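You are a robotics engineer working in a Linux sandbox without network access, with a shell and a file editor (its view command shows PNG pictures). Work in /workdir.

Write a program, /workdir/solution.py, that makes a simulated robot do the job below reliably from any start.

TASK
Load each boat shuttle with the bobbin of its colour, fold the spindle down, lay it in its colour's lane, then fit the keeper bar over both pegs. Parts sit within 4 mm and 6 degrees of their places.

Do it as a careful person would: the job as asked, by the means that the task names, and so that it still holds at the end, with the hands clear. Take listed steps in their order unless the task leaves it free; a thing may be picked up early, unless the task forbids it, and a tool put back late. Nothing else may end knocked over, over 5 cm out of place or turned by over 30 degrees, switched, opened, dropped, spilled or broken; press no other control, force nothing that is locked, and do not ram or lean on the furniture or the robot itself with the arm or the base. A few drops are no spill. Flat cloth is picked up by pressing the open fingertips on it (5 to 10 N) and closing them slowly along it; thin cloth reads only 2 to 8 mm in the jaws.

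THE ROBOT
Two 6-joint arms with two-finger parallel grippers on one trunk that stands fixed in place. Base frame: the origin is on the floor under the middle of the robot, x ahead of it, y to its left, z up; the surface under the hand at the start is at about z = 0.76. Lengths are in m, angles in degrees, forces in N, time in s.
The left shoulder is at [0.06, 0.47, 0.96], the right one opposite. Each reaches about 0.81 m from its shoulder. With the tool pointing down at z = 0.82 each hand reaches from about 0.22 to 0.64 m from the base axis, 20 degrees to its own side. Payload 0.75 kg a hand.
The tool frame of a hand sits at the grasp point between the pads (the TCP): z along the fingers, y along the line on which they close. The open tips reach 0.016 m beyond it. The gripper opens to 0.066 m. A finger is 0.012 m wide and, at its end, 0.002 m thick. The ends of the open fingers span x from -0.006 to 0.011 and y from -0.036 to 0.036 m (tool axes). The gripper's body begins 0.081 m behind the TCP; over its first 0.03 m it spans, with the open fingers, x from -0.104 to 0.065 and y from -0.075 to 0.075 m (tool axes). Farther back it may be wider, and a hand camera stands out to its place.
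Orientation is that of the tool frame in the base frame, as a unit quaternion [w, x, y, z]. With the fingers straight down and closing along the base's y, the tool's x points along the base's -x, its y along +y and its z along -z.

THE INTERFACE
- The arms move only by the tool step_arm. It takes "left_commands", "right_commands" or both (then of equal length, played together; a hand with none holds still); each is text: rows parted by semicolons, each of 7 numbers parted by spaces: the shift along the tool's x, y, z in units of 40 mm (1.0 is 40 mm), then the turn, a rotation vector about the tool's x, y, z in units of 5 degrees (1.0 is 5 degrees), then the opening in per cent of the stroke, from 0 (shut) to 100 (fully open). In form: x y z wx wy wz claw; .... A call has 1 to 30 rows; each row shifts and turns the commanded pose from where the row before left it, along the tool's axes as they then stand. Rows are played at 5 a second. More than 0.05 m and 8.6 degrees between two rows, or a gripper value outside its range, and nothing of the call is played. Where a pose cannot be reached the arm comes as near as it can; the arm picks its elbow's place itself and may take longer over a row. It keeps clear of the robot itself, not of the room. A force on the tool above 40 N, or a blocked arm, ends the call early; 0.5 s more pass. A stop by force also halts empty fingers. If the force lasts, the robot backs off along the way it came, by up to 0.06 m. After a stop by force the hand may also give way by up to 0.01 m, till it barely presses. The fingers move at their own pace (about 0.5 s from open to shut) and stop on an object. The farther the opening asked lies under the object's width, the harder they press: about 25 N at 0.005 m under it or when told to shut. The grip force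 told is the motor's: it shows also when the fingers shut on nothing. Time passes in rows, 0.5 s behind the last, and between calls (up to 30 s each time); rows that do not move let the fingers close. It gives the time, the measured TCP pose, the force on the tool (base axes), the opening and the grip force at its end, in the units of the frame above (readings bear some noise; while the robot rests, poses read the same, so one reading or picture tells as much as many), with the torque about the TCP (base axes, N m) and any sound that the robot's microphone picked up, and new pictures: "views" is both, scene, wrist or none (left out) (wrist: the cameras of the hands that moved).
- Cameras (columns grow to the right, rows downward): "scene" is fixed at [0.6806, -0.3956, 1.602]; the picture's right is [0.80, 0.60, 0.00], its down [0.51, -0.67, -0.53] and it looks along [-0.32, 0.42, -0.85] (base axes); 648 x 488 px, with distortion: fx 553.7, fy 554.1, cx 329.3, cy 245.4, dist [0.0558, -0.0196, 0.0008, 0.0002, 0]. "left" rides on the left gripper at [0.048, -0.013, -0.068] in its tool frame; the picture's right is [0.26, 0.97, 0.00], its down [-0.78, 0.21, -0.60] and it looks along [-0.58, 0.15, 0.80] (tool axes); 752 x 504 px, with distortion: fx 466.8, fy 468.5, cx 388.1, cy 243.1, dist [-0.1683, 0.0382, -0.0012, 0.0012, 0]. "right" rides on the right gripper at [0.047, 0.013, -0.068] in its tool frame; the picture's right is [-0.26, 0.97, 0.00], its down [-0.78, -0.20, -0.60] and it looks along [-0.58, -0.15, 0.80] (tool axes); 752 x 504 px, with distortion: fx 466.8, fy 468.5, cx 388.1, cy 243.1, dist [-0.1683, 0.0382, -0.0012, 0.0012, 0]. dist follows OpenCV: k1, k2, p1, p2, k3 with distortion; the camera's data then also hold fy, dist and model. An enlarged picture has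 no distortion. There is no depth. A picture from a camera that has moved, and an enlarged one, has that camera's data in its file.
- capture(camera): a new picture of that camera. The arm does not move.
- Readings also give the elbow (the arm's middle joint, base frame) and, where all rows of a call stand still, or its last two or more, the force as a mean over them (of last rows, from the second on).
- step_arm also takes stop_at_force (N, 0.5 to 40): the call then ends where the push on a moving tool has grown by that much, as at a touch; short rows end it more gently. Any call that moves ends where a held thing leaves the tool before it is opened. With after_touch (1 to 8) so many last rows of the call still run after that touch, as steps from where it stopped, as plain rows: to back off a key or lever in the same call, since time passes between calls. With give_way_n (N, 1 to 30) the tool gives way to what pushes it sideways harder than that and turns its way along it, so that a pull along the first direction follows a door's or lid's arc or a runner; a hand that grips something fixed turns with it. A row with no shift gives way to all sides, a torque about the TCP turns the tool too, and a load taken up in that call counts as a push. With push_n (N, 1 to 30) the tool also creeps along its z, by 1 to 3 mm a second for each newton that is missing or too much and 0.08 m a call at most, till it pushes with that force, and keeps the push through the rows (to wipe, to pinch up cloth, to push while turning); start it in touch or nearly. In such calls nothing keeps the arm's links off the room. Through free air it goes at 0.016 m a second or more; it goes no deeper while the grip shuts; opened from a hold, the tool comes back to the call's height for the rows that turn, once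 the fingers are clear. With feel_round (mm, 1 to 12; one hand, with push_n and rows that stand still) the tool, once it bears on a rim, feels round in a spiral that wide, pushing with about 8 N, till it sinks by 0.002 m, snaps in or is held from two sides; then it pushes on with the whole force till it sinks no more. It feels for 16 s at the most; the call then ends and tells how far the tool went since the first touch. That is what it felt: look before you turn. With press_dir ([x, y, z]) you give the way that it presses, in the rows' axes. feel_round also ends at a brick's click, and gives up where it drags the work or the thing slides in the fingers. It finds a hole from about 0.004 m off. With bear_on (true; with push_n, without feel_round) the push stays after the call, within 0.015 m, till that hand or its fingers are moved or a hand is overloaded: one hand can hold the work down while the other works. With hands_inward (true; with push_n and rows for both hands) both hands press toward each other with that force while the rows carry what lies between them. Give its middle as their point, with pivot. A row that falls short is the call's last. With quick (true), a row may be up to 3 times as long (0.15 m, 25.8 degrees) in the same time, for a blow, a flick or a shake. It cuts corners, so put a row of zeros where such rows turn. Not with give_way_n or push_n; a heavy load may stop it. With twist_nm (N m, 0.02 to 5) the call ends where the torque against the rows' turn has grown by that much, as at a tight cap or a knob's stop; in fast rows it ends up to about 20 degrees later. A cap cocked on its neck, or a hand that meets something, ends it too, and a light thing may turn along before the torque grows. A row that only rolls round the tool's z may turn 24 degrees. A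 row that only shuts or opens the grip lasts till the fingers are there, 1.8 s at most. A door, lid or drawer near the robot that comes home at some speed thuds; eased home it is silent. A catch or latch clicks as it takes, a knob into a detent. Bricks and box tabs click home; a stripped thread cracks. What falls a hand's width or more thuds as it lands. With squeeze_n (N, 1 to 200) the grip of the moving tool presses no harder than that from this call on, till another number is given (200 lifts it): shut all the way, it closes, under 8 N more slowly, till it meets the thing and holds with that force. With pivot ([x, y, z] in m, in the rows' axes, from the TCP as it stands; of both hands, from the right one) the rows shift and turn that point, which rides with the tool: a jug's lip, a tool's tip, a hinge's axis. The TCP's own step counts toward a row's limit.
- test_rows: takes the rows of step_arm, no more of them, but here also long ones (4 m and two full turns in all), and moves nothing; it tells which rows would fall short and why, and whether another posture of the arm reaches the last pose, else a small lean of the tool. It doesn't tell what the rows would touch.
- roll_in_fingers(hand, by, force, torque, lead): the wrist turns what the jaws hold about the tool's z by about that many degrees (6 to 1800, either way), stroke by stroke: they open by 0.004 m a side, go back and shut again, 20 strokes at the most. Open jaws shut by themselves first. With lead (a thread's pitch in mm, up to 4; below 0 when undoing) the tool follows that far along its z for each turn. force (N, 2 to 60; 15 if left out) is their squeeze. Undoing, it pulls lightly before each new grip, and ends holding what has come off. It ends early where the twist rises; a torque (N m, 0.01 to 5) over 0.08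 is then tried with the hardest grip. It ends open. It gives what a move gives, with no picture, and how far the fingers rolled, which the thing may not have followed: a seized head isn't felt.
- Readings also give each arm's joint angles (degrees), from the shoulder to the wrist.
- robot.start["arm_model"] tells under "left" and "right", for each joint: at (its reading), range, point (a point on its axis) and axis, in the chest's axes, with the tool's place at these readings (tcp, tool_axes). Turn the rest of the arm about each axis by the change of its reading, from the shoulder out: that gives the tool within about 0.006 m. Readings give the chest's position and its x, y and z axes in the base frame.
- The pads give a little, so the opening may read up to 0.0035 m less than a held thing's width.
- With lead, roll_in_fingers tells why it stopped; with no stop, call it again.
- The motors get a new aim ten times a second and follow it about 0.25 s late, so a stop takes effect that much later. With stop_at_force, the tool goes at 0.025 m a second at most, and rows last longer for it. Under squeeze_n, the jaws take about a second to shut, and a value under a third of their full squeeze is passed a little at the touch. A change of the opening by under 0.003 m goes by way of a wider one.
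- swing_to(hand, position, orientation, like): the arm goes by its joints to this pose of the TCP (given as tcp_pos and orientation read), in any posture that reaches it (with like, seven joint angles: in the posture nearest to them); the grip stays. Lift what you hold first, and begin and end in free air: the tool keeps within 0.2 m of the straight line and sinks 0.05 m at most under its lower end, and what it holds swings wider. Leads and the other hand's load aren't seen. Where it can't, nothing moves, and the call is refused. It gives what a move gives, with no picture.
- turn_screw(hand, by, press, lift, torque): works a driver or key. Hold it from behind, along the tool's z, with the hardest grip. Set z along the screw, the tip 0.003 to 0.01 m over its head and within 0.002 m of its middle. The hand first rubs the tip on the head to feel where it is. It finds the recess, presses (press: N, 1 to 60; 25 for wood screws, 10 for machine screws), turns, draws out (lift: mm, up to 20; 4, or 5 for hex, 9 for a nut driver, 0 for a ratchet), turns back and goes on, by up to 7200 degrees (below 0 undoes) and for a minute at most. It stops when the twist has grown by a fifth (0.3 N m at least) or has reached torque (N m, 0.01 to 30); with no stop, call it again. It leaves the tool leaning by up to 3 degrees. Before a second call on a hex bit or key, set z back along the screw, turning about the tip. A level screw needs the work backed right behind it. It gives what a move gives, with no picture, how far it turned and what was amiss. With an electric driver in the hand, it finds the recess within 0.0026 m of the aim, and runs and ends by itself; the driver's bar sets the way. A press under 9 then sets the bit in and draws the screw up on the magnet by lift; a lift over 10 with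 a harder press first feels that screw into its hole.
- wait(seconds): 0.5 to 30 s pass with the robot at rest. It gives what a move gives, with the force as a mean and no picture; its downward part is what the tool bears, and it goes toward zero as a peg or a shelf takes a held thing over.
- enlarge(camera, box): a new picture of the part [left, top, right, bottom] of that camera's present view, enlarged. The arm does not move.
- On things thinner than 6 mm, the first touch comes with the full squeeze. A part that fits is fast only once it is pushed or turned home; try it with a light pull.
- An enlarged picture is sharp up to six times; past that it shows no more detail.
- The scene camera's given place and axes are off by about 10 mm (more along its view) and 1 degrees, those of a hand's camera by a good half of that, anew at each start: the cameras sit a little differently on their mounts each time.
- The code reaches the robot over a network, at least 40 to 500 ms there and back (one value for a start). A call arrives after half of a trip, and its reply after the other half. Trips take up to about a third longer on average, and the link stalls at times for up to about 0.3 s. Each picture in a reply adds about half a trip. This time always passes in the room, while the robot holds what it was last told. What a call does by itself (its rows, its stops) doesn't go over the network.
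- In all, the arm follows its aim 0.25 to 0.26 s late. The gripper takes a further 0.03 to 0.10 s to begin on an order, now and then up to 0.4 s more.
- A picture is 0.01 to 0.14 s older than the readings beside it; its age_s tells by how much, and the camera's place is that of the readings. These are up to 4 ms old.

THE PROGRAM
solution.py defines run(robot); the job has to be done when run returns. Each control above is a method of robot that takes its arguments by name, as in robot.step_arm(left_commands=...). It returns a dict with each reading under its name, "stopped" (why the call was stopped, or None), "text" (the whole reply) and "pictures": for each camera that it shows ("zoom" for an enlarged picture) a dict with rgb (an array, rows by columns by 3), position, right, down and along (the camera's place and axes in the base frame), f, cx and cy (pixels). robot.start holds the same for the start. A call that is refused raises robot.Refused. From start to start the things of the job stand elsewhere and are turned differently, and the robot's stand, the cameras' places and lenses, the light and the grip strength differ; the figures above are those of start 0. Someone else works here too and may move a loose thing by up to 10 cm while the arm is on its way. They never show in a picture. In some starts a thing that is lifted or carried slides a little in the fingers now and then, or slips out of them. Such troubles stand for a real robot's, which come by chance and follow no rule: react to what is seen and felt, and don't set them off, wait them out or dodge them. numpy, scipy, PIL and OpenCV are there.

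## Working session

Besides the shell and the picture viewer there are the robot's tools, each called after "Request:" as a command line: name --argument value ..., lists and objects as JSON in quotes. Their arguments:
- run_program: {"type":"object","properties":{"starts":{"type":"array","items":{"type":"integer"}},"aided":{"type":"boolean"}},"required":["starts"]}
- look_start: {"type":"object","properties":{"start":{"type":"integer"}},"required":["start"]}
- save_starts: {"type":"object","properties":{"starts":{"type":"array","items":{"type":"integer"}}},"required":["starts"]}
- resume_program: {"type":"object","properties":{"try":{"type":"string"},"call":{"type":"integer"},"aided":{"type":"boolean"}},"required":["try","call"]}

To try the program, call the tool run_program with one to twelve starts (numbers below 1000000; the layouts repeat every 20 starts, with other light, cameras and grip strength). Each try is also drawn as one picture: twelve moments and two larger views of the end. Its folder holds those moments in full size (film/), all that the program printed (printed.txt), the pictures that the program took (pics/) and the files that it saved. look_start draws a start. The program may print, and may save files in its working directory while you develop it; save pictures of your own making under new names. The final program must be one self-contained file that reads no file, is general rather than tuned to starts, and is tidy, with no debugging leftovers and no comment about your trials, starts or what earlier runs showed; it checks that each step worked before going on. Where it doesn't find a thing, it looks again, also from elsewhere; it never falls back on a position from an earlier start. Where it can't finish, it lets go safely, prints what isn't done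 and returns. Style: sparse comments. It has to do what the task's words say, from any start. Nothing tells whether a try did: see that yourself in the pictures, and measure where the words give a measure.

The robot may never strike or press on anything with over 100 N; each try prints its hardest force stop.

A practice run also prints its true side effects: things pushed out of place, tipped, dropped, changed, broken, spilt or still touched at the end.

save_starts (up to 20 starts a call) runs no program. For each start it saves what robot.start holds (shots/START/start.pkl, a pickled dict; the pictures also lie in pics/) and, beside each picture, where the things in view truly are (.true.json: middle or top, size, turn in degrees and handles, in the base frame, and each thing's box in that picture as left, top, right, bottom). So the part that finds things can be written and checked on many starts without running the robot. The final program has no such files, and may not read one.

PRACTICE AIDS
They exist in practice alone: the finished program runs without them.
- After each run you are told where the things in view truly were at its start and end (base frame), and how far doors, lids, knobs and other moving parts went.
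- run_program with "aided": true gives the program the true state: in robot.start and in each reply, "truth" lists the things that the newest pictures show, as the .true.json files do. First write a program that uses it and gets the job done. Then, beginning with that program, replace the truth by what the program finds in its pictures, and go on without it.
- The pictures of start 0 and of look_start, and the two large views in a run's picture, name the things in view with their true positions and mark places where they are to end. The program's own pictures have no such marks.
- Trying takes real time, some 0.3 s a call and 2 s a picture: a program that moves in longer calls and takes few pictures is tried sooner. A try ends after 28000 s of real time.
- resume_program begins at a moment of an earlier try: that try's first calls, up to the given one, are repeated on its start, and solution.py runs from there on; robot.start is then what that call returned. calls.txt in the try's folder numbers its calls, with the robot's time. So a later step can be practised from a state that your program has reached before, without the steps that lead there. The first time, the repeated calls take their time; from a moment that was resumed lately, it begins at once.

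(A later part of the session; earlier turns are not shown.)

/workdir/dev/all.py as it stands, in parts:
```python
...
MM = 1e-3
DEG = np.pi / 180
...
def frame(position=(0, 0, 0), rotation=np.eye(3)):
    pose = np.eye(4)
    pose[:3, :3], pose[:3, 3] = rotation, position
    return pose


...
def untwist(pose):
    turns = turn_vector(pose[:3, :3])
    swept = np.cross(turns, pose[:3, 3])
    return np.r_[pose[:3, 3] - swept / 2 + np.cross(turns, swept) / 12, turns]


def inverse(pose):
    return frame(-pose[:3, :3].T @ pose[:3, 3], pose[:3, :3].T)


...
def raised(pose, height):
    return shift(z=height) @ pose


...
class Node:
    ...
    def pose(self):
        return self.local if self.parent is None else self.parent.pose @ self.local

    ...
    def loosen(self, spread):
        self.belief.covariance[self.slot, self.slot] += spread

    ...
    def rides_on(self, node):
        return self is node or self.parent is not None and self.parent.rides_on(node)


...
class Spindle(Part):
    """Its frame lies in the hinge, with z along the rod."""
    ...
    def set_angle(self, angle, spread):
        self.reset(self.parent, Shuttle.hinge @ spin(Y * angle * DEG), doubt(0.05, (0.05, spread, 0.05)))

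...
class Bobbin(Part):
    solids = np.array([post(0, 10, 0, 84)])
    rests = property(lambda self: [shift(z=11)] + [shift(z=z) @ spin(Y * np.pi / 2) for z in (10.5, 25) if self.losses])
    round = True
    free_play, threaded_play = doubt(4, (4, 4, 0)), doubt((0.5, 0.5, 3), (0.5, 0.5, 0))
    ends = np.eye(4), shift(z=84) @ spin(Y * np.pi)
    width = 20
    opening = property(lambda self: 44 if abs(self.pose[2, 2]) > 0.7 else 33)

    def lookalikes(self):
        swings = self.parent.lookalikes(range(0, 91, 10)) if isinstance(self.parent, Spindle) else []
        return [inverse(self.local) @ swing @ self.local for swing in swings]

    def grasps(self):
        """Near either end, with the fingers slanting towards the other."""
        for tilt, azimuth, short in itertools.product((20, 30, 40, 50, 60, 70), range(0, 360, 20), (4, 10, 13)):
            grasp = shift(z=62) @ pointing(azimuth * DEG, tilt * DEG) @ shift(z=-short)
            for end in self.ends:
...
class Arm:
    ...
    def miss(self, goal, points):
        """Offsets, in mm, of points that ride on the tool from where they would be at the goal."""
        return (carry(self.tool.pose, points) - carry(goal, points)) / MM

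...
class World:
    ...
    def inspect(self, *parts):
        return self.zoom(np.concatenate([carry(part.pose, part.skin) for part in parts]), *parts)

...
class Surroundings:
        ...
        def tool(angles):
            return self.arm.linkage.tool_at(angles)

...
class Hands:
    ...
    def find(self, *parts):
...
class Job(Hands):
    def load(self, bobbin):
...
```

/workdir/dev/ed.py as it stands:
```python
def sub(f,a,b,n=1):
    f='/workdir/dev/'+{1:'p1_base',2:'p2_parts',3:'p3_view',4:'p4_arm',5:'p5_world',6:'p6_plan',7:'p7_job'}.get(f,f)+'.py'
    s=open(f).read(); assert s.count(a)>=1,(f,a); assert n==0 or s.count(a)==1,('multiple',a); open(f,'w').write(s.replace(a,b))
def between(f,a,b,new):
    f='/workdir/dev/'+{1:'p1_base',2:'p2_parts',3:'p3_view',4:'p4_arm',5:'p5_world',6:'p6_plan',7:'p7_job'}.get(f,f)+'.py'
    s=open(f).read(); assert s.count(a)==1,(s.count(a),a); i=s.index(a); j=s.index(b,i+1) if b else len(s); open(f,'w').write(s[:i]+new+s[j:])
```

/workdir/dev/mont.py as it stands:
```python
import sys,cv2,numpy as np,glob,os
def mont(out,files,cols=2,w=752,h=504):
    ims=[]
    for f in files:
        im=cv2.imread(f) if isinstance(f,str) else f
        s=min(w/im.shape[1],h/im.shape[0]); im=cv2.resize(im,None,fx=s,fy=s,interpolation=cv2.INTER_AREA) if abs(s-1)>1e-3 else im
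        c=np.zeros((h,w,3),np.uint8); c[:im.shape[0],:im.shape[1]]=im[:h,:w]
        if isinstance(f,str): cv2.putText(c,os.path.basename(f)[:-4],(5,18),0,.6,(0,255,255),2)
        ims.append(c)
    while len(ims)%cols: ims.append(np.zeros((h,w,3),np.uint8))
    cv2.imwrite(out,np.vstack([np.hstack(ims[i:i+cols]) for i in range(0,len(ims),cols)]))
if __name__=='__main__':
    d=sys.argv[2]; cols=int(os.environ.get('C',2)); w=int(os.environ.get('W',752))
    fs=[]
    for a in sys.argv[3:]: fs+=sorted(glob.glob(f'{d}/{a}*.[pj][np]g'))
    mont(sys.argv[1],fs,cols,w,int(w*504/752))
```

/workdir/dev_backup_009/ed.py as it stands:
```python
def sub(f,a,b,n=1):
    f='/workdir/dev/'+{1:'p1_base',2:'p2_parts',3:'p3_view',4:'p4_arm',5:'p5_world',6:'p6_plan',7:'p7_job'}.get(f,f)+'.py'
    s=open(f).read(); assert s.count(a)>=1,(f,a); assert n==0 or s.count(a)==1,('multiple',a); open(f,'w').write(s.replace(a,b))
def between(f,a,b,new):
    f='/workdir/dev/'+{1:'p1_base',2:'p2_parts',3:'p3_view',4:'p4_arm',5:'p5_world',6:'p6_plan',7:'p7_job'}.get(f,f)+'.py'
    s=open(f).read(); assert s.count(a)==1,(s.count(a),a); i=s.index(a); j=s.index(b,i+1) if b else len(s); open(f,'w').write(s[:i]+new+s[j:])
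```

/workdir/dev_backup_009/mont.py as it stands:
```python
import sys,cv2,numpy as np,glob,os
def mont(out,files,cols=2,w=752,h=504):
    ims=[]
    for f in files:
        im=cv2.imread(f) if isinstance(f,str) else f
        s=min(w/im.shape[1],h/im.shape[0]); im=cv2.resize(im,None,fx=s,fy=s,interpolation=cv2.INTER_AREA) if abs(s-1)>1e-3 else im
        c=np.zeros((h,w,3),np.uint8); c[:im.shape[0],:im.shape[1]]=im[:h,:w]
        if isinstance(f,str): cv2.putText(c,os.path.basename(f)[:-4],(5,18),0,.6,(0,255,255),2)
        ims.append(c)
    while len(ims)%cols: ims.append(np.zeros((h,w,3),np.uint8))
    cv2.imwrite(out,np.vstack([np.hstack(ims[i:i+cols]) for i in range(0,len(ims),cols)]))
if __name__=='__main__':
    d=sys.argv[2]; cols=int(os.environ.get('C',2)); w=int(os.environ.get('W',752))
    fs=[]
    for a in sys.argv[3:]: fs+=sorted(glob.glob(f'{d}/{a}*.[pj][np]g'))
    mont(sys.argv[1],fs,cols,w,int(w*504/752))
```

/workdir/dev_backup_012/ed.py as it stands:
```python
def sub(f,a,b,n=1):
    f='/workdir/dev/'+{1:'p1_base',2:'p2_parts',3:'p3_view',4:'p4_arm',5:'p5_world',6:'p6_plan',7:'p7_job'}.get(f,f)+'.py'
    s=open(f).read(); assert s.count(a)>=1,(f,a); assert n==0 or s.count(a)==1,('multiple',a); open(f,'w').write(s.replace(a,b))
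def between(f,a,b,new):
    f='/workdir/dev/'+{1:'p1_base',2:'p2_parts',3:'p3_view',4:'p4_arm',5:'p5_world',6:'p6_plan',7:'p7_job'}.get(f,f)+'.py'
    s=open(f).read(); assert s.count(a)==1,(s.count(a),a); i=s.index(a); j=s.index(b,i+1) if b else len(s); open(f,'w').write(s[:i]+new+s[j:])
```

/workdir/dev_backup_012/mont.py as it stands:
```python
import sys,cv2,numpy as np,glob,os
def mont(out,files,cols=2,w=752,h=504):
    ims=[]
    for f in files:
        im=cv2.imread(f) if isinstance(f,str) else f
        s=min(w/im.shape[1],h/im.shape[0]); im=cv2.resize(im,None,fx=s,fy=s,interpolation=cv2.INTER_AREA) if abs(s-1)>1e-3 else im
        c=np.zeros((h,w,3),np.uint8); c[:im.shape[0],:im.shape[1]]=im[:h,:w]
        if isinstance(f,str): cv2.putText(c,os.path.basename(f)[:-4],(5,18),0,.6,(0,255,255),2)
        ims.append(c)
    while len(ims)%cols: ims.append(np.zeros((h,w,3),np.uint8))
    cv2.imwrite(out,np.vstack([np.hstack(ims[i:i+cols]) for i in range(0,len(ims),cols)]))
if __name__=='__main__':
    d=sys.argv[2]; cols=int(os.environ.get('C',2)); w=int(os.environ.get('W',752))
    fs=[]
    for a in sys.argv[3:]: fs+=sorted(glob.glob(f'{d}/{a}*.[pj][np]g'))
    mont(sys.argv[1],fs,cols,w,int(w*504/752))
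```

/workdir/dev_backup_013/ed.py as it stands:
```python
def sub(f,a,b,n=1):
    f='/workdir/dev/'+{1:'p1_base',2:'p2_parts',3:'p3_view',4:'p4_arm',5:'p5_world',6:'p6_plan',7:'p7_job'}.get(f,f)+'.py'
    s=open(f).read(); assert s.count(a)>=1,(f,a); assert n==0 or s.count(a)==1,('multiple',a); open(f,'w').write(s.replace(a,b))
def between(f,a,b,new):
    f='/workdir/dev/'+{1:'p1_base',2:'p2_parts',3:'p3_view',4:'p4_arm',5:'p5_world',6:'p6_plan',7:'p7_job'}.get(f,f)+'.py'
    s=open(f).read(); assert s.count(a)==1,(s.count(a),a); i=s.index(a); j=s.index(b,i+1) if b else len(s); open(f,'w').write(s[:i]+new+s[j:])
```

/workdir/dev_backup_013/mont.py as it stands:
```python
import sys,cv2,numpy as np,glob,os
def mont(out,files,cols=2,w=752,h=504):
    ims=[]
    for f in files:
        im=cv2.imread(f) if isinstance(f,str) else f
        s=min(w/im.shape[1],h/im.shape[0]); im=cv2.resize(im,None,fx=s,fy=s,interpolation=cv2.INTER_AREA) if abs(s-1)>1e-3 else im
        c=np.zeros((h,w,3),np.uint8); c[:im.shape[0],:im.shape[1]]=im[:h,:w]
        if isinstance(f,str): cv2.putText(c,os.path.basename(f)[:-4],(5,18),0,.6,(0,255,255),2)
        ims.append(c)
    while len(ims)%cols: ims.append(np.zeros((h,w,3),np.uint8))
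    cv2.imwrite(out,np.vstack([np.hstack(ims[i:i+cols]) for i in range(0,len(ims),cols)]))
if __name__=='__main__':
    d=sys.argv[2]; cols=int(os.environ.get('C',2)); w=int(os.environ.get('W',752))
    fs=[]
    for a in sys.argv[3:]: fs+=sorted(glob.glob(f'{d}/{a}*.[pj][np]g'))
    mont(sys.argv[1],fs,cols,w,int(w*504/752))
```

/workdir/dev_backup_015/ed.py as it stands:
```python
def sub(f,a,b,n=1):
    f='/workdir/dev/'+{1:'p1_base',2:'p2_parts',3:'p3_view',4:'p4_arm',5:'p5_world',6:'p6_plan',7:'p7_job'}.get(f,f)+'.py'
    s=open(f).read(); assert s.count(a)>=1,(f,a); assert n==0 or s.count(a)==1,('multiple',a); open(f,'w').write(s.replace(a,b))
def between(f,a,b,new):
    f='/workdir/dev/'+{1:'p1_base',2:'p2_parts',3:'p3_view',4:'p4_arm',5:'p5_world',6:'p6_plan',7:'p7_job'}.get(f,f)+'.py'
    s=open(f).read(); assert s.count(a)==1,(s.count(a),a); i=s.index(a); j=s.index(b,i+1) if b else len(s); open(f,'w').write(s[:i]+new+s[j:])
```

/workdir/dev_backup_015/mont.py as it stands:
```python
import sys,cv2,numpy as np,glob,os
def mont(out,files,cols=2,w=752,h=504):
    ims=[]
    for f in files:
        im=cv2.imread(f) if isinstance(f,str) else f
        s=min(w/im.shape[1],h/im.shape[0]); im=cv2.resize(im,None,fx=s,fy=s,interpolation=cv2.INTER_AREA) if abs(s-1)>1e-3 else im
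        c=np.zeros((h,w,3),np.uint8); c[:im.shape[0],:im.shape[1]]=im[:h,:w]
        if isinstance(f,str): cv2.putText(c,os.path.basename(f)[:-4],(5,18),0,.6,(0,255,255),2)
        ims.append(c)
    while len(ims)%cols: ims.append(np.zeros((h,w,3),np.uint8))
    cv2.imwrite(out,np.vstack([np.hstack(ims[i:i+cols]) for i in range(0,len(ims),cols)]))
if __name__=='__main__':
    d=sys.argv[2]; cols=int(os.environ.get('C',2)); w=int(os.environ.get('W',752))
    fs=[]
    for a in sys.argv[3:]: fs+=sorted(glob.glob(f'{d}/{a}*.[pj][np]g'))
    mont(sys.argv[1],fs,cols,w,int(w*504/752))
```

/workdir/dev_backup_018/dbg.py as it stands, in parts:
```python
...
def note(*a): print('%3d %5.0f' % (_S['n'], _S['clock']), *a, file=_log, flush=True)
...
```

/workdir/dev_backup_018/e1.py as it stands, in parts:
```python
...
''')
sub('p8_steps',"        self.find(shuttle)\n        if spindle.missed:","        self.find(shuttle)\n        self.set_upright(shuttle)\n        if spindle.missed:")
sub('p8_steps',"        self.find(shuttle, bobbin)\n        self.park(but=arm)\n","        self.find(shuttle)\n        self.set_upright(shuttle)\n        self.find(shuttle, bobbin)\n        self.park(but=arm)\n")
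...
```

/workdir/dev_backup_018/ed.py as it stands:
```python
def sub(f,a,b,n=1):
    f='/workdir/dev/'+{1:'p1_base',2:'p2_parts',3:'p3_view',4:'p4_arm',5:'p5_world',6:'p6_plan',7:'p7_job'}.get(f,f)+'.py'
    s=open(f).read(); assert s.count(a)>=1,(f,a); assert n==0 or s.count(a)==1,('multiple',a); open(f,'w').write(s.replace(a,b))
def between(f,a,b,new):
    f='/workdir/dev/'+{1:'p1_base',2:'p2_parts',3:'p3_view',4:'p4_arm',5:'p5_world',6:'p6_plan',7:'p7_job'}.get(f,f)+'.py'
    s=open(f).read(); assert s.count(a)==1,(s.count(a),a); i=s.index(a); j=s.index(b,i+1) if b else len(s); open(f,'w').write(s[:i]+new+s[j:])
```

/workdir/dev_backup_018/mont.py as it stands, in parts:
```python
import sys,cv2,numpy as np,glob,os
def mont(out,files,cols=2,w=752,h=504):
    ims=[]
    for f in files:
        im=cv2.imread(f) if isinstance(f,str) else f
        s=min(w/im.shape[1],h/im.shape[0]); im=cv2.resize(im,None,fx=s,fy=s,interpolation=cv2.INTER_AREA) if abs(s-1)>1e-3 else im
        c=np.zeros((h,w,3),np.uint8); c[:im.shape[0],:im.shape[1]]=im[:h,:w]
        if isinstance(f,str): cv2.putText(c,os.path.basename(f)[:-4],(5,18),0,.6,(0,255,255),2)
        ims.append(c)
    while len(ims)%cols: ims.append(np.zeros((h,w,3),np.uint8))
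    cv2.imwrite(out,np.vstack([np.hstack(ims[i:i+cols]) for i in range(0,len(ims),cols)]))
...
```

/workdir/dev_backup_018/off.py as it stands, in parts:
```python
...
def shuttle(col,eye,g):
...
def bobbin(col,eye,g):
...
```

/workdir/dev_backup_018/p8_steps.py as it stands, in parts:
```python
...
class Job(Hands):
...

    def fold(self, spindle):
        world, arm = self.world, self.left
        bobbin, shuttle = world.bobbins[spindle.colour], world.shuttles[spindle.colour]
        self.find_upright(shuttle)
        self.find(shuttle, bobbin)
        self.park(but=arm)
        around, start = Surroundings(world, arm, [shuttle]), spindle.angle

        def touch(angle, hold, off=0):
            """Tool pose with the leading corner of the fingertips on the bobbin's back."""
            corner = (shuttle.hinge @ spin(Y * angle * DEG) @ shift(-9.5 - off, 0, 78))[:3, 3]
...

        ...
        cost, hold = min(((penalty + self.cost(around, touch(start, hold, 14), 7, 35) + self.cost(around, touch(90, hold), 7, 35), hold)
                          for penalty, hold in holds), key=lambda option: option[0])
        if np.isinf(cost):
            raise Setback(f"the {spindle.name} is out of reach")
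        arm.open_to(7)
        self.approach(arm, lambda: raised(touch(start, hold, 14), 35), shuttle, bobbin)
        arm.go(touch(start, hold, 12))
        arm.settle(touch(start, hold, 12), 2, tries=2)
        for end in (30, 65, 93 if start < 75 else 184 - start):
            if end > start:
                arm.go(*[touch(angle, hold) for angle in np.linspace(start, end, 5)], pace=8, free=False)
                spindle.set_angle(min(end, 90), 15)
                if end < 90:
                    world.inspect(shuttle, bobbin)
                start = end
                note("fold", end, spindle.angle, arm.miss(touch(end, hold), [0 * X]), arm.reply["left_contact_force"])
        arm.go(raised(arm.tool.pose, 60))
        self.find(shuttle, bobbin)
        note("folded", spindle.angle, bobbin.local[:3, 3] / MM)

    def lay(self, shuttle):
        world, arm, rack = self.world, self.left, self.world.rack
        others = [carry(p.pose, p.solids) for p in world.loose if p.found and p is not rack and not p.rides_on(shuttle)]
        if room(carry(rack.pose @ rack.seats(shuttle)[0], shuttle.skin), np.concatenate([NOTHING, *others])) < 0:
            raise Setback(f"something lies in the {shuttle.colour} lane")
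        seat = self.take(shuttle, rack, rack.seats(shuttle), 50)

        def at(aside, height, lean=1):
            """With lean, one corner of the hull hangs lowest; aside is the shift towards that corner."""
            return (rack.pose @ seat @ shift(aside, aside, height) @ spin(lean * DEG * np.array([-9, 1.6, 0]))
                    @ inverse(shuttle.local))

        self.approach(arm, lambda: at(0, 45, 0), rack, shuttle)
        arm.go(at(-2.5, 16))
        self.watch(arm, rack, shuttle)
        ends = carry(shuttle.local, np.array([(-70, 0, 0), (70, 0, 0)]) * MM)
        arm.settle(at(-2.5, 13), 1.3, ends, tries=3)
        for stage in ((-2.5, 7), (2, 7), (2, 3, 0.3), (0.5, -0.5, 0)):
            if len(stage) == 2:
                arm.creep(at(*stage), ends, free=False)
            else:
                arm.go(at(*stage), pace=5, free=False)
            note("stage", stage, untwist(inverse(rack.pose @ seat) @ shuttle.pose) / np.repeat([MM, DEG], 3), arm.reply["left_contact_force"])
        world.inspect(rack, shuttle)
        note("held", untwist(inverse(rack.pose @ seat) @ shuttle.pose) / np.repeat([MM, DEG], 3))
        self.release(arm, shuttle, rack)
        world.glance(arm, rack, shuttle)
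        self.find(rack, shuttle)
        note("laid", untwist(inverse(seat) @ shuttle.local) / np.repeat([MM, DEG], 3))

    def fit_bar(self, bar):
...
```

```bash
cd /workdir/dev; python3 - <<'E'
from ed import *
sub(2,"""    opening = property(lambda self: 44 if abs(self.pose[2, 2]) > 0.7 else 33)
""","""    opening = property(lambda self: 44 if abs(self.pose[2, 2]) > 0.7 else 33)
    off_collar = property(lambda self: self.local[2, 3] / MM - Spindle.collar)
""")
sub('p8_steps','''    def fold(self, spindle):
''','''    def fold(self, spindle):
        """Pushes the spindle down. If it is down or nearly so, also strokes the bobbin towards the hinge."""
''')
between('p8_steps',"        for end in (30, 65, 93 if start < 75 else 184 - start):","        arm.go(raised(arm.tool.pose, 60))",'''        for end in (30, 65, 93 if start < 75 else max(184 - start, 94)):
            if end > start:
                arm.go(*[touch(angle, hold) for angle in np.linspace(max(start, end - 35), end, 5)], pace=8, free=False)
                spindle.set_angle(min(end, 90), 15)
                if end < 90:
                    world.inspect(shuttle, bobbin)
                note("fold", end, spindle.angle, arm.miss(touch(end, hold), [0 * X]), arm.reply["left_contact_force"])
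        if start >= 75:
            arm.go(frame(-12 * MM * shuttle.pose[:3, 0]) @ touch(end, hold), pace=5, free=False)
            bobbin.loosen(bobbin.play)
            note("stroked", arm.miss(frame(-12 * MM * shuttle.pose[:3, 0]) @ touch(end, hold), [0 * X]), arm.reply["left_contact_force"])
''')
sub('p8_steps','''        self.find(rack, shuttle)
        note("laid", untwist(inverse(seat) @ shuttle.local) / np.repeat([MM, DEG], 3))
''','''        bobbin = world.bobbins[shuttle.colour]
        self.find(rack, shuttle, bobbin)
        note("laid", untwist(inverse(seat) @ shuttle.local) / np.repeat([MM, DEG], 3), bobbin.off_collar)
        for _ in range(2):
            if bobbin.rides_on(shuttle) and bobbin.off_collar > 2.5:
                self.fold(bobbin.parent)
''')
E
sed -n '/def fold/,/def lay/p' p8_steps.py
cat > slide.py <<'E'

# ================= dev only: strokes each bobbin outwards once it is folded
_go = Arm.go; _fold = Job.fold; _T = dict(shuttle=None)
def fold(self, spindle):
    _T['shuttle'] = spindle.parent if spindle.angle < 75 else None; _fold(self, spindle); _T['shuttle'] = None
Job.fold = fold
def go(self, *goals, **k):
    if _T['shuttle'] is not None and not k and len(goals) == 1 and abs(goals[0][2, 3] - self.tool.pose[2, 3] - .06) < 1e-4:
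        _go(self, frame(9 * MM * _T['shuttle'].pose[:3, 0] - 3 * MM * Z) @ self.tool.pose, pace=5, free=False); note('PUSHED OUT')
    _go(self, *goals, **k)
Arm.go = go
E
cd ..; ./mk.sh dev/slide.py
```

```text
    def fold(self, spindle):
        """Pushes the spindle down. If it is down or nearly so, also strokes the bobbin towards the hinge."""
        world, arm = self.world, self.left
        bobbin, shuttle = world.bobbins[spindle.colour], world.shuttles[spindle.colour]
        self.find_upright(shuttle)
        self.find(shuttle, bobbin)
        self.park(but=arm)
        around, start = Surroundings(world, arm, [shuttle]), spindle.angle

        def touch(angle, hold, off=0):
            """Tool pose with the leading corner of the fingertips on the bobbin's back."""
            corner = (shuttle.hinge @ spin(Y * angle * DEG) @ shift(-9.5 - off, 0, 78))[:3, 3]
            return shuttle.pose @ frame(corner) @ hold

        holds = [(abs(tilt) / 4, spin(-Y * tilt * DEG) @ shift(-6, 0, 16) @ half @ pointing(0))
                 for tilt in (0, 15, -15, 30, -30) for half in HALF_TURNS]
        cost, hold = min(((penalty + self.cost(around, touch(start, hold, 14), 7, 35) + self.cost(around, touch(90, hold), 7, 35), hold)
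                          for penalty, hold in holds), key=lambda option: option[0])
        if np.isinf(cost):
            raise Setback(f"the {spindle.name} is out of reach")
        arm.open_to(7)
        self.approach(arm, lambda: raised(touch(start, hold, 14), 35), shuttle, bobbin)
        arm.go(touch(start, hold, 12))
        arm.settle(touch(start, hold, 12), 2, tries=2)
        for end in (30, 65, 93 if start < 75 else max(184 - start, 94)):
            if end > start:
                arm.go(*[touch(angle, hold) for angle in np.linspace(max(start, end - 35), end, 5)], pace=8, free=False)
                spindle.set_angle(min(end, 90), 15)
                if end < 90:
                    world.inspect(shuttle, bobbin)
                note("fold", end, spindle.angle, arm.miss(touch(end, hold), [0 * X]), arm.reply["left_contact_force"])
        if start >= 75:
            arm.go(frame(-12 * MM * shuttle.pose[:3, 0]) @ touch(end, hold), pace=5, free=False)
            bobbin.loosen(bobbin.play)
            note("stroked", arm.miss(frame(-12 * MM * shuttle.pose[:3, 0]) @ touch(end, hold), [0 * X]), arm.reply["left_contact_force"])
        arm.go(raised(arm.tool.pose, 60))
        self.find(shuttle, bobbin)
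        note("folded", spindle.angle, bobbin.local[:3, 3] / MM)

    def lay(self, shuttle):
1995 solution.py
```

```bash
cd /workdir/dev; python3 - <<'E'
from ed import *
between('p8_steps',"        for end in (30, 65, 93 if start < 75 else max(184 - start, 94)):","        arm.go(raised(arm.tool.pose, 60))",'''        ends = [end for end in (30, 65, 93) if end > start] if start < 75 else [max(184 - start, 94)]
        for begin, end in zip([start, *ends], ends):
            arm.go(*[touch(angle, hold) for angle in np.linspace(begin, end, 5)], pace=8, free=False)
            spindle.set_angle(min(end, 90), 15)
            if end < 90:
                world.inspect(shuttle, bobbin)
            note("fold", end, spindle.angle, arm.miss(touch(end, hold), [0 * X]), arm.reply["left_contact_force"])
        if start >= 75:
            arm.go(frame(-12 * MM * shuttle.pose[:3, 0]) @ touch(ends[-1], hold), pace=5, free=False)
            bobbin.loosen(bobbin.play)
            note("stroked", arm.miss(frame(-12 * MM * shuttle.pose[:3, 0]) @ touch(end, hold), [0 * X]), arm.reply["left_contact_force"])
''')
E
cd ..; ./mk.sh dev/slide.py
```

```text
1995 solution.py
```

Request:
run_program --starts '[90,91,106]' --aided true

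```text
start 90: the program ran to its end; ended at 593 s after 333 calls; force stops 0; side effects: none; picture: runs/020_start90/film.png
truly, at the start (base frame, m): shuttle rack middle [0.453, 0.175, 0.789], turned -87.0 degrees; purple boat shuttle middle [0.47, 0.398, 0.773], turned -175.0 degrees; purple weft bobbin middle [0.484, -0.005, 0.814], turned -95.0 degrees; yellow boat shuttle middle [0.483, 0.48, 0.773], turned 6.0 degrees; yellow weft bobbin middle [0.364, 0.005, 0.814], turned -95.0 degrees; teal boat shuttle middle [0.458, 0.33, 0.773], turned 180.0 degrees; teal weft bobbin middle [0.424, 0.0, 0.814], turned -95.0 degrees; keeper bar middle [0.449, -0.16, 0.767], turned 28.0 degrees; peg board middle [0.424, 0.0, 0.778], turned -95.0 degrees; teal shuttle spindle middle [0.51, 0.33, 0.805], turned to 90.0 degrees (shut 0.0, open 90.0); purple shuttle spindle middle [0.522, 0.402, 0.805], turned to 90.0 degrees (shut 0.0, open 90.0); yellow shuttle spindle middle [0.431, 0.474, 0.805], turned to 90.0 degrees (shut 0.0, open 90.0)
truly, at the end (base frame, m): shuttle rack middle [0.453, 0.175, 0.789], turned -87.0 degrees; purple boat shuttle middle [0.449, 0.231, 0.783], turned -177.0 degrees; purple weft bobbin middle [0.445, 0.23, 0.785], turned -87.0 degrees; yellow boat shuttle middle [0.453, 0.175, 0.783], turned 3.0 degrees; yellow weft bobbin middle [0.457, 0.176, 0.785], turned -87.0 degrees; teal boat shuttle middle [0.455, 0.119, 0.783], turned -176.0 degrees; teal weft bobbin middle [0.451, 0.119, 0.785], turned -87.0 degrees; keeper bar middle [0.454, 0.174, 0.806], turned 93.0 degrees; purple shuttle spindle middle [0.472, 0.232, 0.786], turned to -0.0 degrees (shut 0.0, open 90.0); yellow shuttle spindle middle [0.431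, 0.174, 0.786], turned to -0.0 degrees (shut 0.0, open 90.0)
truly, parts that move: teal shuttle spindle turns from 0 (shut) to 90 (open) degrees: 90 at the start, -0 to 90 on the way, -0 at the end; purple shuttle spindle turns from 0 (shut) to 90 (open) degrees: 90 at the start, -0 to 90 on the way, -0 at the end; yellow shuttle spindle turns from 0 (shut) to 90 (open) degrees: 90 at the start, -0 to 90 on the way, -0 at the end; yarn scale tare button slides from 0 (shut) to 2 (open) mm: -0 at the start, -0 to -0 on the way, -0 at the end
Setback: the fingers missed the bar
All three shuttles are loaded and laid, and the bar is fitted.

start 91: the program ran to its end; ended at 507 s after 324 calls; force stops 0; side effects: none; picture: runs/020_start91/film.png
truly, at the start (base frame, m): shuttle rack middle [0.393, 0.165, 0.789], turned -89.0 degrees; purple boat shuttle middle [0.388, 0.401, 0.773], turned 176.0 degrees; purple weft bobbin middle [0.49, -0.01, 0.814], turned -87.0 degrees; yellow boat shuttle middle [0.456, 0.477, 0.773], turned 177.0 degrees; yellow weft bobbin middle [0.371, -0.017, 0.814], turned -87.0 degrees; teal boat shuttle middle [0.421, 0.323, 0.773], turned 178.0 degrees; teal weft bobbin middle [0.431, -0.013, 0.814], turned -87.0 degrees; keeper bar middle [0.31, -0.092, 0.767], turned -95.0 degrees; teal shuttle spindle middle [0.473, 0.321, 0.805], turned to 90.0 degrees (shut 0.0, open 90.0); peg board middle [0.431, -0.013, 0.778], turned -87.0 degrees; purple shuttle spindle middle [0.44, 0.397, 0.805], turned to 90.0 degrees (shut 0.0, open 90.0); yarn scale tare button middle [0.594, 0.255, 0.781], slid to -0.0 (shut 0.0, open 0.002); yellow shuttle spindle middle [0.508, 0.474, 0.805], turned to 90.0 degrees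 (shut 0.0, open 90.0); yarn scale middle [0.68, 0.31, 0.771], turned -90.0 degrees
truly, at the end (base frame, m): shuttle rack middle [0.393, 0.164, 0.789], turned -89.0 degrees; purple boat shuttle middle [0.392, 0.22, 0.783], turned 1.0 degrees; purple weft bobbin middle [0.397, 0.22, 0.785], turned 91.0 degrees; yellow boat shuttle middle [0.395, 0.164, 0.783], turned -179.0 degrees; yellow weft bobbin middle [0.393, 0.164, 0.785], turned -89.0 degrees; teal boat shuttle middle [0.396, 0.107, 0.783], turned -179.0 degrees; teal weft bobbin middle [0.392, 0.107, 0.785], turned -89.0 degrees; keeper bar middle [0.393, 0.164, 0.806], turned 91.0 degrees; purple shuttle spindle middle [0.369, 0.219, 0.786], turned to -0.0 degrees (shut 0.0, open 90.0); taut yarn hank middle [0.626, -0.5, 0.813], turned -90.0 degrees; yellow shuttle spindle middle [0.418, 0.164, 0.786], turned to -0.0 degrees (shut 0.0, open 90.0)
truly, parts that move: teal shuttle spindle turns from 0 (shut) to 90 (open) degrees: 90 at the start, -0 to 90 on the way, -0 at the end; purple shuttle spindle turns from 0 (shut) to 90 (open) degrees: 90 at the start, -0 to 90 on the way, -0 at the end; yarn scale tare button slides from 0 (shut) to 2 (open) mm: -0 at the start, -0 to -0 on the way, -0 at the end; yellow shuttle spindle turns from 0 (shut) to 90 (open) degrees: 90 at the start, -0 to 90 on the way, -0 at the end
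All three shuttles are loaded and laid, and the bar is fitted.

start 106: the program ran to its end; ended at 507 s after 302 calls; force stops 0; side effects: none; picture: runs/020_start106/film.png
truly, at the start (base frame, m): shuttle rack middle [0.362, 0.083, 0.789], turned 178.0 degrees; purple boat shuttle middle [0.324, 0.301, 0.773], turned 175.0 degrees; purple weft bobbin middle [0.432, -0.092, 0.814], turned -87.0 degrees; yellow boat shuttle middle [0.354, 0.38, 0.773], turned 177.0 degrees; yellow weft bobbin middle [0.312, -0.098, 0.814], turned -87.0 degrees; teal boat shuttle middle [0.358, 0.23, 0.773], turned 180.0 degrees; teal weft bobbin middle [0.372, -0.095, 0.814], turned -87.0 degrees; keeper bar middle [0.376, -0.277, 0.767], turned -38.0 degrees; peg board middle [0.372, -0.095, 0.778], turned -87.0 degrees; teal shuttle spindle middle [0.41, 0.23, 0.805], turned to 90.0 degrees (shut 0.0, open 90.0); purple shuttle spindle middle [0.376, 0.296, 0.805], turned to 90.0 degrees (shut 0.0, open 90.0); yarn scale tare button middle [0.544, 0.155, 0.781], slid to -0.0 (shut 0.0, open 0.002); yellow shuttle spindle middle [0.405, 0.378, 0.805], turned to 90.0 degrees (shut 0.0, open 90.0)
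truly, at the end (base frame, m): shuttle rack middle [0.361, 0.083, 0.789], turned 178.0 degrees; purple boat shuttle middle [0.417, 0.081, 0.783], turned 87.0 degrees; purple weft bobbin middle [0.417, 0.084, 0.785], turned 177.0 degrees; yellow boat shuttle middle [0.361, 0.083, 0.783], turned 88.0 degrees; yellow weft bobbin middle [0.361, 0.086, 0.785], turned 178.0 degrees; teal boat shuttle middle [0.305, 0.085, 0.783], turned 87.0 degrees; teal weft bobbin middle [0.305, 0.089, 0.785], turned 177.0 degrees; keeper bar middle [0.361, 0.083, 0.806], turned 178.0 degrees; taut yarn hank middle [0.576, -0.6, 0.813], turned -90.0 degrees
truly, parts that move: teal shuttle spindle turns from 0 (shut) to 90 (open) degrees: 90 at the start, -0 to 90 on the way, -0 at the end; purple shuttle spindle turns from 0 (shut) to 90 (open) degrees: 90 at the start, -0 to 90 on the way, -0 at the end; yarn scale tare button slides from 0 (shut) to 2 (open) mm: -0 at the start, -0 to -0 on the way, -0 at the end; yellow shuttle spindle turns from 0 (shut) to 90 (open) degrees: 90 at the start, -0.1 to 90 on the way, -0 at the end
All three shuttles are loaded and laid, and the bar is fitted.
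```

```bash
cd /workdir; for s in 90 91 106; do echo == $s; grep -E 'PUSHED|folded|laid|stroked|fold 9' runs/020_start$s/log.txt | cut -c1-160; done; grep -B10 -A12 'SETBACK' runs/020_start90/log.txt | cut -c1-200
```

```text
== 90
 81   152 fold 93 89.99999999999999 [[ 3.33 -0.29  7.1 ]] [-11.2, -0.8, 14.1]
 82   153 PUSHED OUT
 84   154 folded 90.74685404740696 [-0.55 -0.08 13.07]
124   215 fold 93 89.99999999999999 [[ 2.13 -1.24  4.59]] [-1.4, 1.3, 12.2]
125   217 PUSHED OUT
127   218 folded 90.31360171072926 [ 0.44  0.56 12.5 ]
164   278 fold 93 89.99999999999999 [[0.71 0.24 4.58]] [-2.3, 0.8, 12.7]
165   279 PUSHED OUT
167   280 folded 90.00999770017658 [ 0.16 -0.09 13.  ]
192   320 laid [ 0.09  0.26 -0.39 -0.26  0.12 -0.26] 0.6609885502354693
219   364 laid [ 1.09  0.17 -0.3  -0.19  0.09 -0.17] 1.486807854917636
247   408 laid [ 0.4   0.49 -0.36  0.06 -0.18 -0.23] 1.6735153185851388
== 91
 87   155 fold 93 89.99999999999999 [[ 2.02 -0.14  4.37]] [-2.0, -1.0, 11.8]
 88   156 PUSHED OUT
 90   158 folded 90.23228673915776 [ 0.59  0.26 14.83]
127   213 fold 93 89.99999999999999 [[ 1.18 -0.6   5.13]] [-2.3, 1.6, 14.1]
128   214 PUSHED OUT
130   216 folded 90.29718443325866 [ 0.25 -0.25 16.43]
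170   276 fold 93 89.99999999999999 [[ 1.26 -0.07  3.53]] [-0.4, 1.3, 11.4]
171   277 PUSHED OUT
173   278 folded 90.44125719354126 [ 1.22 -0.15 15.17]
197   314 laid [ 0.94  0.38 -0.17  0.17  0.1   0.51] 4.854443944242156
204   322 fold 94 89.99999999999999 [[ 1.08 -0.83  6.18]] [-1.9, 2.5, 11.3]
205   323 stroked [[-3.41 -7.68  6.52]] [-7.5, 5.0, 6.8]
207   324 folded 90.25072768655593 [ 0.69 -0.11 13.45]
235   370 laid [ 1.47  0.53 -0.36  0.84 -0.06  0.11] 2.8162712642053602
242   384 fold 94 89.99999999999999 [[ 0.05 -1.08  9.01]] [-6.4, 2.2, 20.3]
243   386 stroked [[11.7  -0.18  9.29]] [7.4, -0.9, 13.1]
245   387 folded 89.97695096457925 [ 1.06  0.08 14.54]
252   395 fold 94 89.99999999999999 [[-0.43 -0.89  8.64]] [-9.6, 6.5, 20.2]
253   396 stroked [[11.58 -0.31  9.09]] [8.8, -2.9, 7.7]
255   398 folded 90.0941371777602 [ 1.09 -0.12 14.95]
284   441 laid [-1.44 -0.19 -0.07 -0.11  0.12  0.03] 2.577918431094897
291   451 fold 94 89.99999999999999 [[ 1.35 -0.68  6.14]] [-1.5, -1.4, 12.8]
292   452 stroked [[-4.33 -7.33  6.17]] [-10.4, 5.5, 11.3]
294   453 folded 90.3492723608764 [ 0.83 -0.12 11.79]
== 106
 86   161 fold 93 89.99999999999999 [[ 1.39 -1.24  4.53]] [-0.4, 3.6, 20.4]
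 87   162 PUSHED OUT
 89   164 folded 90.07604125339174 [ 0.68  0.75 12.83]
128   220 fold 93 89.99999999999999 [[ 1.16 -0.45  3.44]] [1.2, 0.5, 6.3]
129   221 PUSHED OUT
131   222 folded 90.39056504715431 [ 0.96 -0.06 14.48]
170   282 fold 93 89.99999999999999 [[-0.12 -0.83  3.13]] [1.0, 3.2, 12.7]
171   284 PUSHED OUT
173   285 folded 90.03570703305527 [ 0.9   0.25 12.55]
199   322 laid [-0.35 -0.09 -0.08 -0.79  0.1  -0.58] 2.139909719773602
225   362 laid [ 0.74 -0.53 -0.29 -0.59  0.05 -0.36] 0.8165950698062279
255   414 laid [ 0.25 -0.17 -0.2  -0.37  0.09 -0.07] 0.7303515070494875
248   408   pic scene ra[121/129 x0 0.4mm 0.1d]
249   408   pic scene ba[135/136 x6 0.4mm 0.1d]
249   408 pass_over bar
249   408 pick right bar rack
252   420   pic scene ba[132/135 x3 0.3mm 0.1d]
253   421   pic right ba[91/91 x4 1.7mm 0.1d]
255   424   pic right  MISS:ba
258   429   settle 3 [0.35 1.63 0.59]
259   430   grip (0,) -> 0.0 26.5 tilt 20 q [ 41.  26. 116. -10.  17.  26.]
260   431   grip (40,) -> 39.8 0.1 tilt 20 q [ 42.  26. 116. -10.  17.  26.]
260   431 SETBACK pick the fingers missed the bar
260   431 recover
263   437   pic scene ra[141/171 x7 0.8mm 0.1d] yesh[117/126 x14 0.8mm 0.8d] tesh[124/127 x13 0.7mm 0.7d] push[127/127 x14 0.8mm 0.6d] yebo[43/64 x20 1.3mm 0.3d] tebo[54/74 x12 0.8mm 0.2d] pubo[65/77 
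263   437 fit_bar bar
264   437   pic scene ra[162/170 x1 0.3mm 0.1d]
265   437   pic scene ba[136/136 x10 1.1mm 0.3d]
265   437 pass_over bar
265   437 pick right bar rack
266   437   pic scene ra[162/170 x0 0.3mm 0.1d]
268   449   pic scene ra[136/170 x7 0.8mm 0.1d]
269   452   pic right ra[96/109 x3 0.7mm 0.2d]
271   456   pic scene ra[141/169 x5 0.7mm 0.1d]
272   459   pic right ra[77/92 x3 0.5mm 0.2d]
```

```bash
cd /workdir; C=4 W=480 python3 dev/mont.py v/a.png runs/020_start90/ov 252 253 255 265; python3 - <<'E'
import pickle
rec=pickle.load(open('/workdir/runs/020_start90/rec.pkl','rb'))
for n in range(249,266):
    for t in rec[n][2].get('truth') or []:
        if t['name']=='keeper bar': print(n,rec[n][0],t['centre'],t['yaw'],rec[n][2].get('right_tcp_pos'),rec[n][2].get('right_contact_force'))
E
```

```text
249 enlarge [0.449, -0.16, 0.767] 28.0 None None
250 step_arm [0.449, -0.16, 0.767] 28.0 [0.2812, -0.4679, 1.0448] [-0.1, -0.2, -0.3]
251 step_arm [0.449, -0.16, 0.767] 28.0 [0.3886, -0.1852, 0.8382] [-3.4, -4.1, 1.4]
252 enlarge [0.449, -0.16, 0.767] 28.0 None None
253 step_arm [0.449, -0.16, 0.767] 28.0 [0.3889, -0.1849, 0.8381] [-2.5, -4.8, 1.9]
254 step_arm [0.446, -0.256, 0.767] 32.0 [0.3955, -0.1799, 0.7801] [-6.6, -4.8, 6.5]
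255 step_arm [0.446, -0.256, 0.767] 32.0 [0.3957, -0.1798, 0.7802] [-5.9, -3.8, 6.6]
256 step_arm [0.446, -0.256, 0.767] 32.0 [0.3989, -0.181, 0.7807] [-1.4, 0.0, 2.2]
257 step_arm [0.446, -0.256, 0.767] 32.0 [0.399, -0.1812, 0.7807] [2.3, 3.8, 1.1]
258 step_arm [0.446, -0.256, 0.767] 32.0 [0.399, -0.1812, 0.7807] [1.9, 3.7, 1.2]
259 step_arm [0.446, -0.256, 0.767] 32.0 [0.4022, -0.1866, 0.7803] [1.6, 0.6, 1.2]
260 step_arm [0.446, -0.256, 0.767] 32.0 [0.3972, -0.1794, 0.7811] [2.1, 4.4, -0.4]
261 step_arm [0.446, -0.256, 0.767] 32.0 [0.3808, -0.1905, 0.877] [-0.4, -0.3, -4.7]
262 step_arm [0.446, -0.256, 0.767] 32.0 [0.279, -0.4695, 1.0394] [4.3, 1.9, 2.5]
263 capture [0.446, -0.256, 0.767] 32.0 None None
264 enlarge [0.446, -0.256, 0.767] 32.0 None None
265 enlarge [0.446, -0.256, 0.767] 32.0 None None
```

View /workdir/v/a.png

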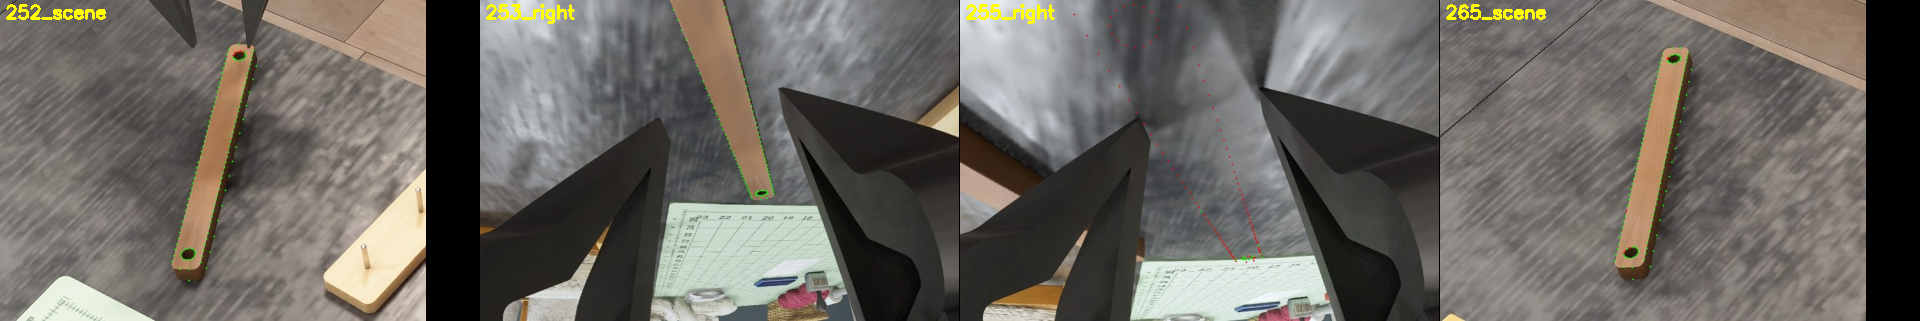

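```bash
cd /workdir/dev; python3 - <<'E'
from ed import *
between('p8_steps',"            arm.go(frame(-12 * MM * shuttle.pose[:3, 0]) @ touch(ends[-1], hold), pace=5, free=False)","        arm.go(raised(arm.tool.pose, 60))",'''            note("stroke from", _at := arm.tool.pose[:3, 3])
            arm.go(frame(-(20 * shuttle.pose[:3, 0] + 2.5 * Z) * MM) @ arm.tool.pose, pace=6, free=False)
            bobbin.loosen(bobbin.play)
            note("stroked", (arm.tool.pose[:3, 3] - _at) / MM, arm.reply["left_contact_force"])
''')
sub('p8_steps',"else [max(184 - start, 94)]","else [max(184 - start, 93)]")
sub('slide',"9 * MM * _T['shuttle'].pose[:3, 0] - 3 * MM * Z","14 * MM * _T['shuttle'].pose[:3, 0] - 2.5 * MM * Z")
E
cd ..; ./mk.sh dev/slide.py
```

```text
1996 solution.py
```

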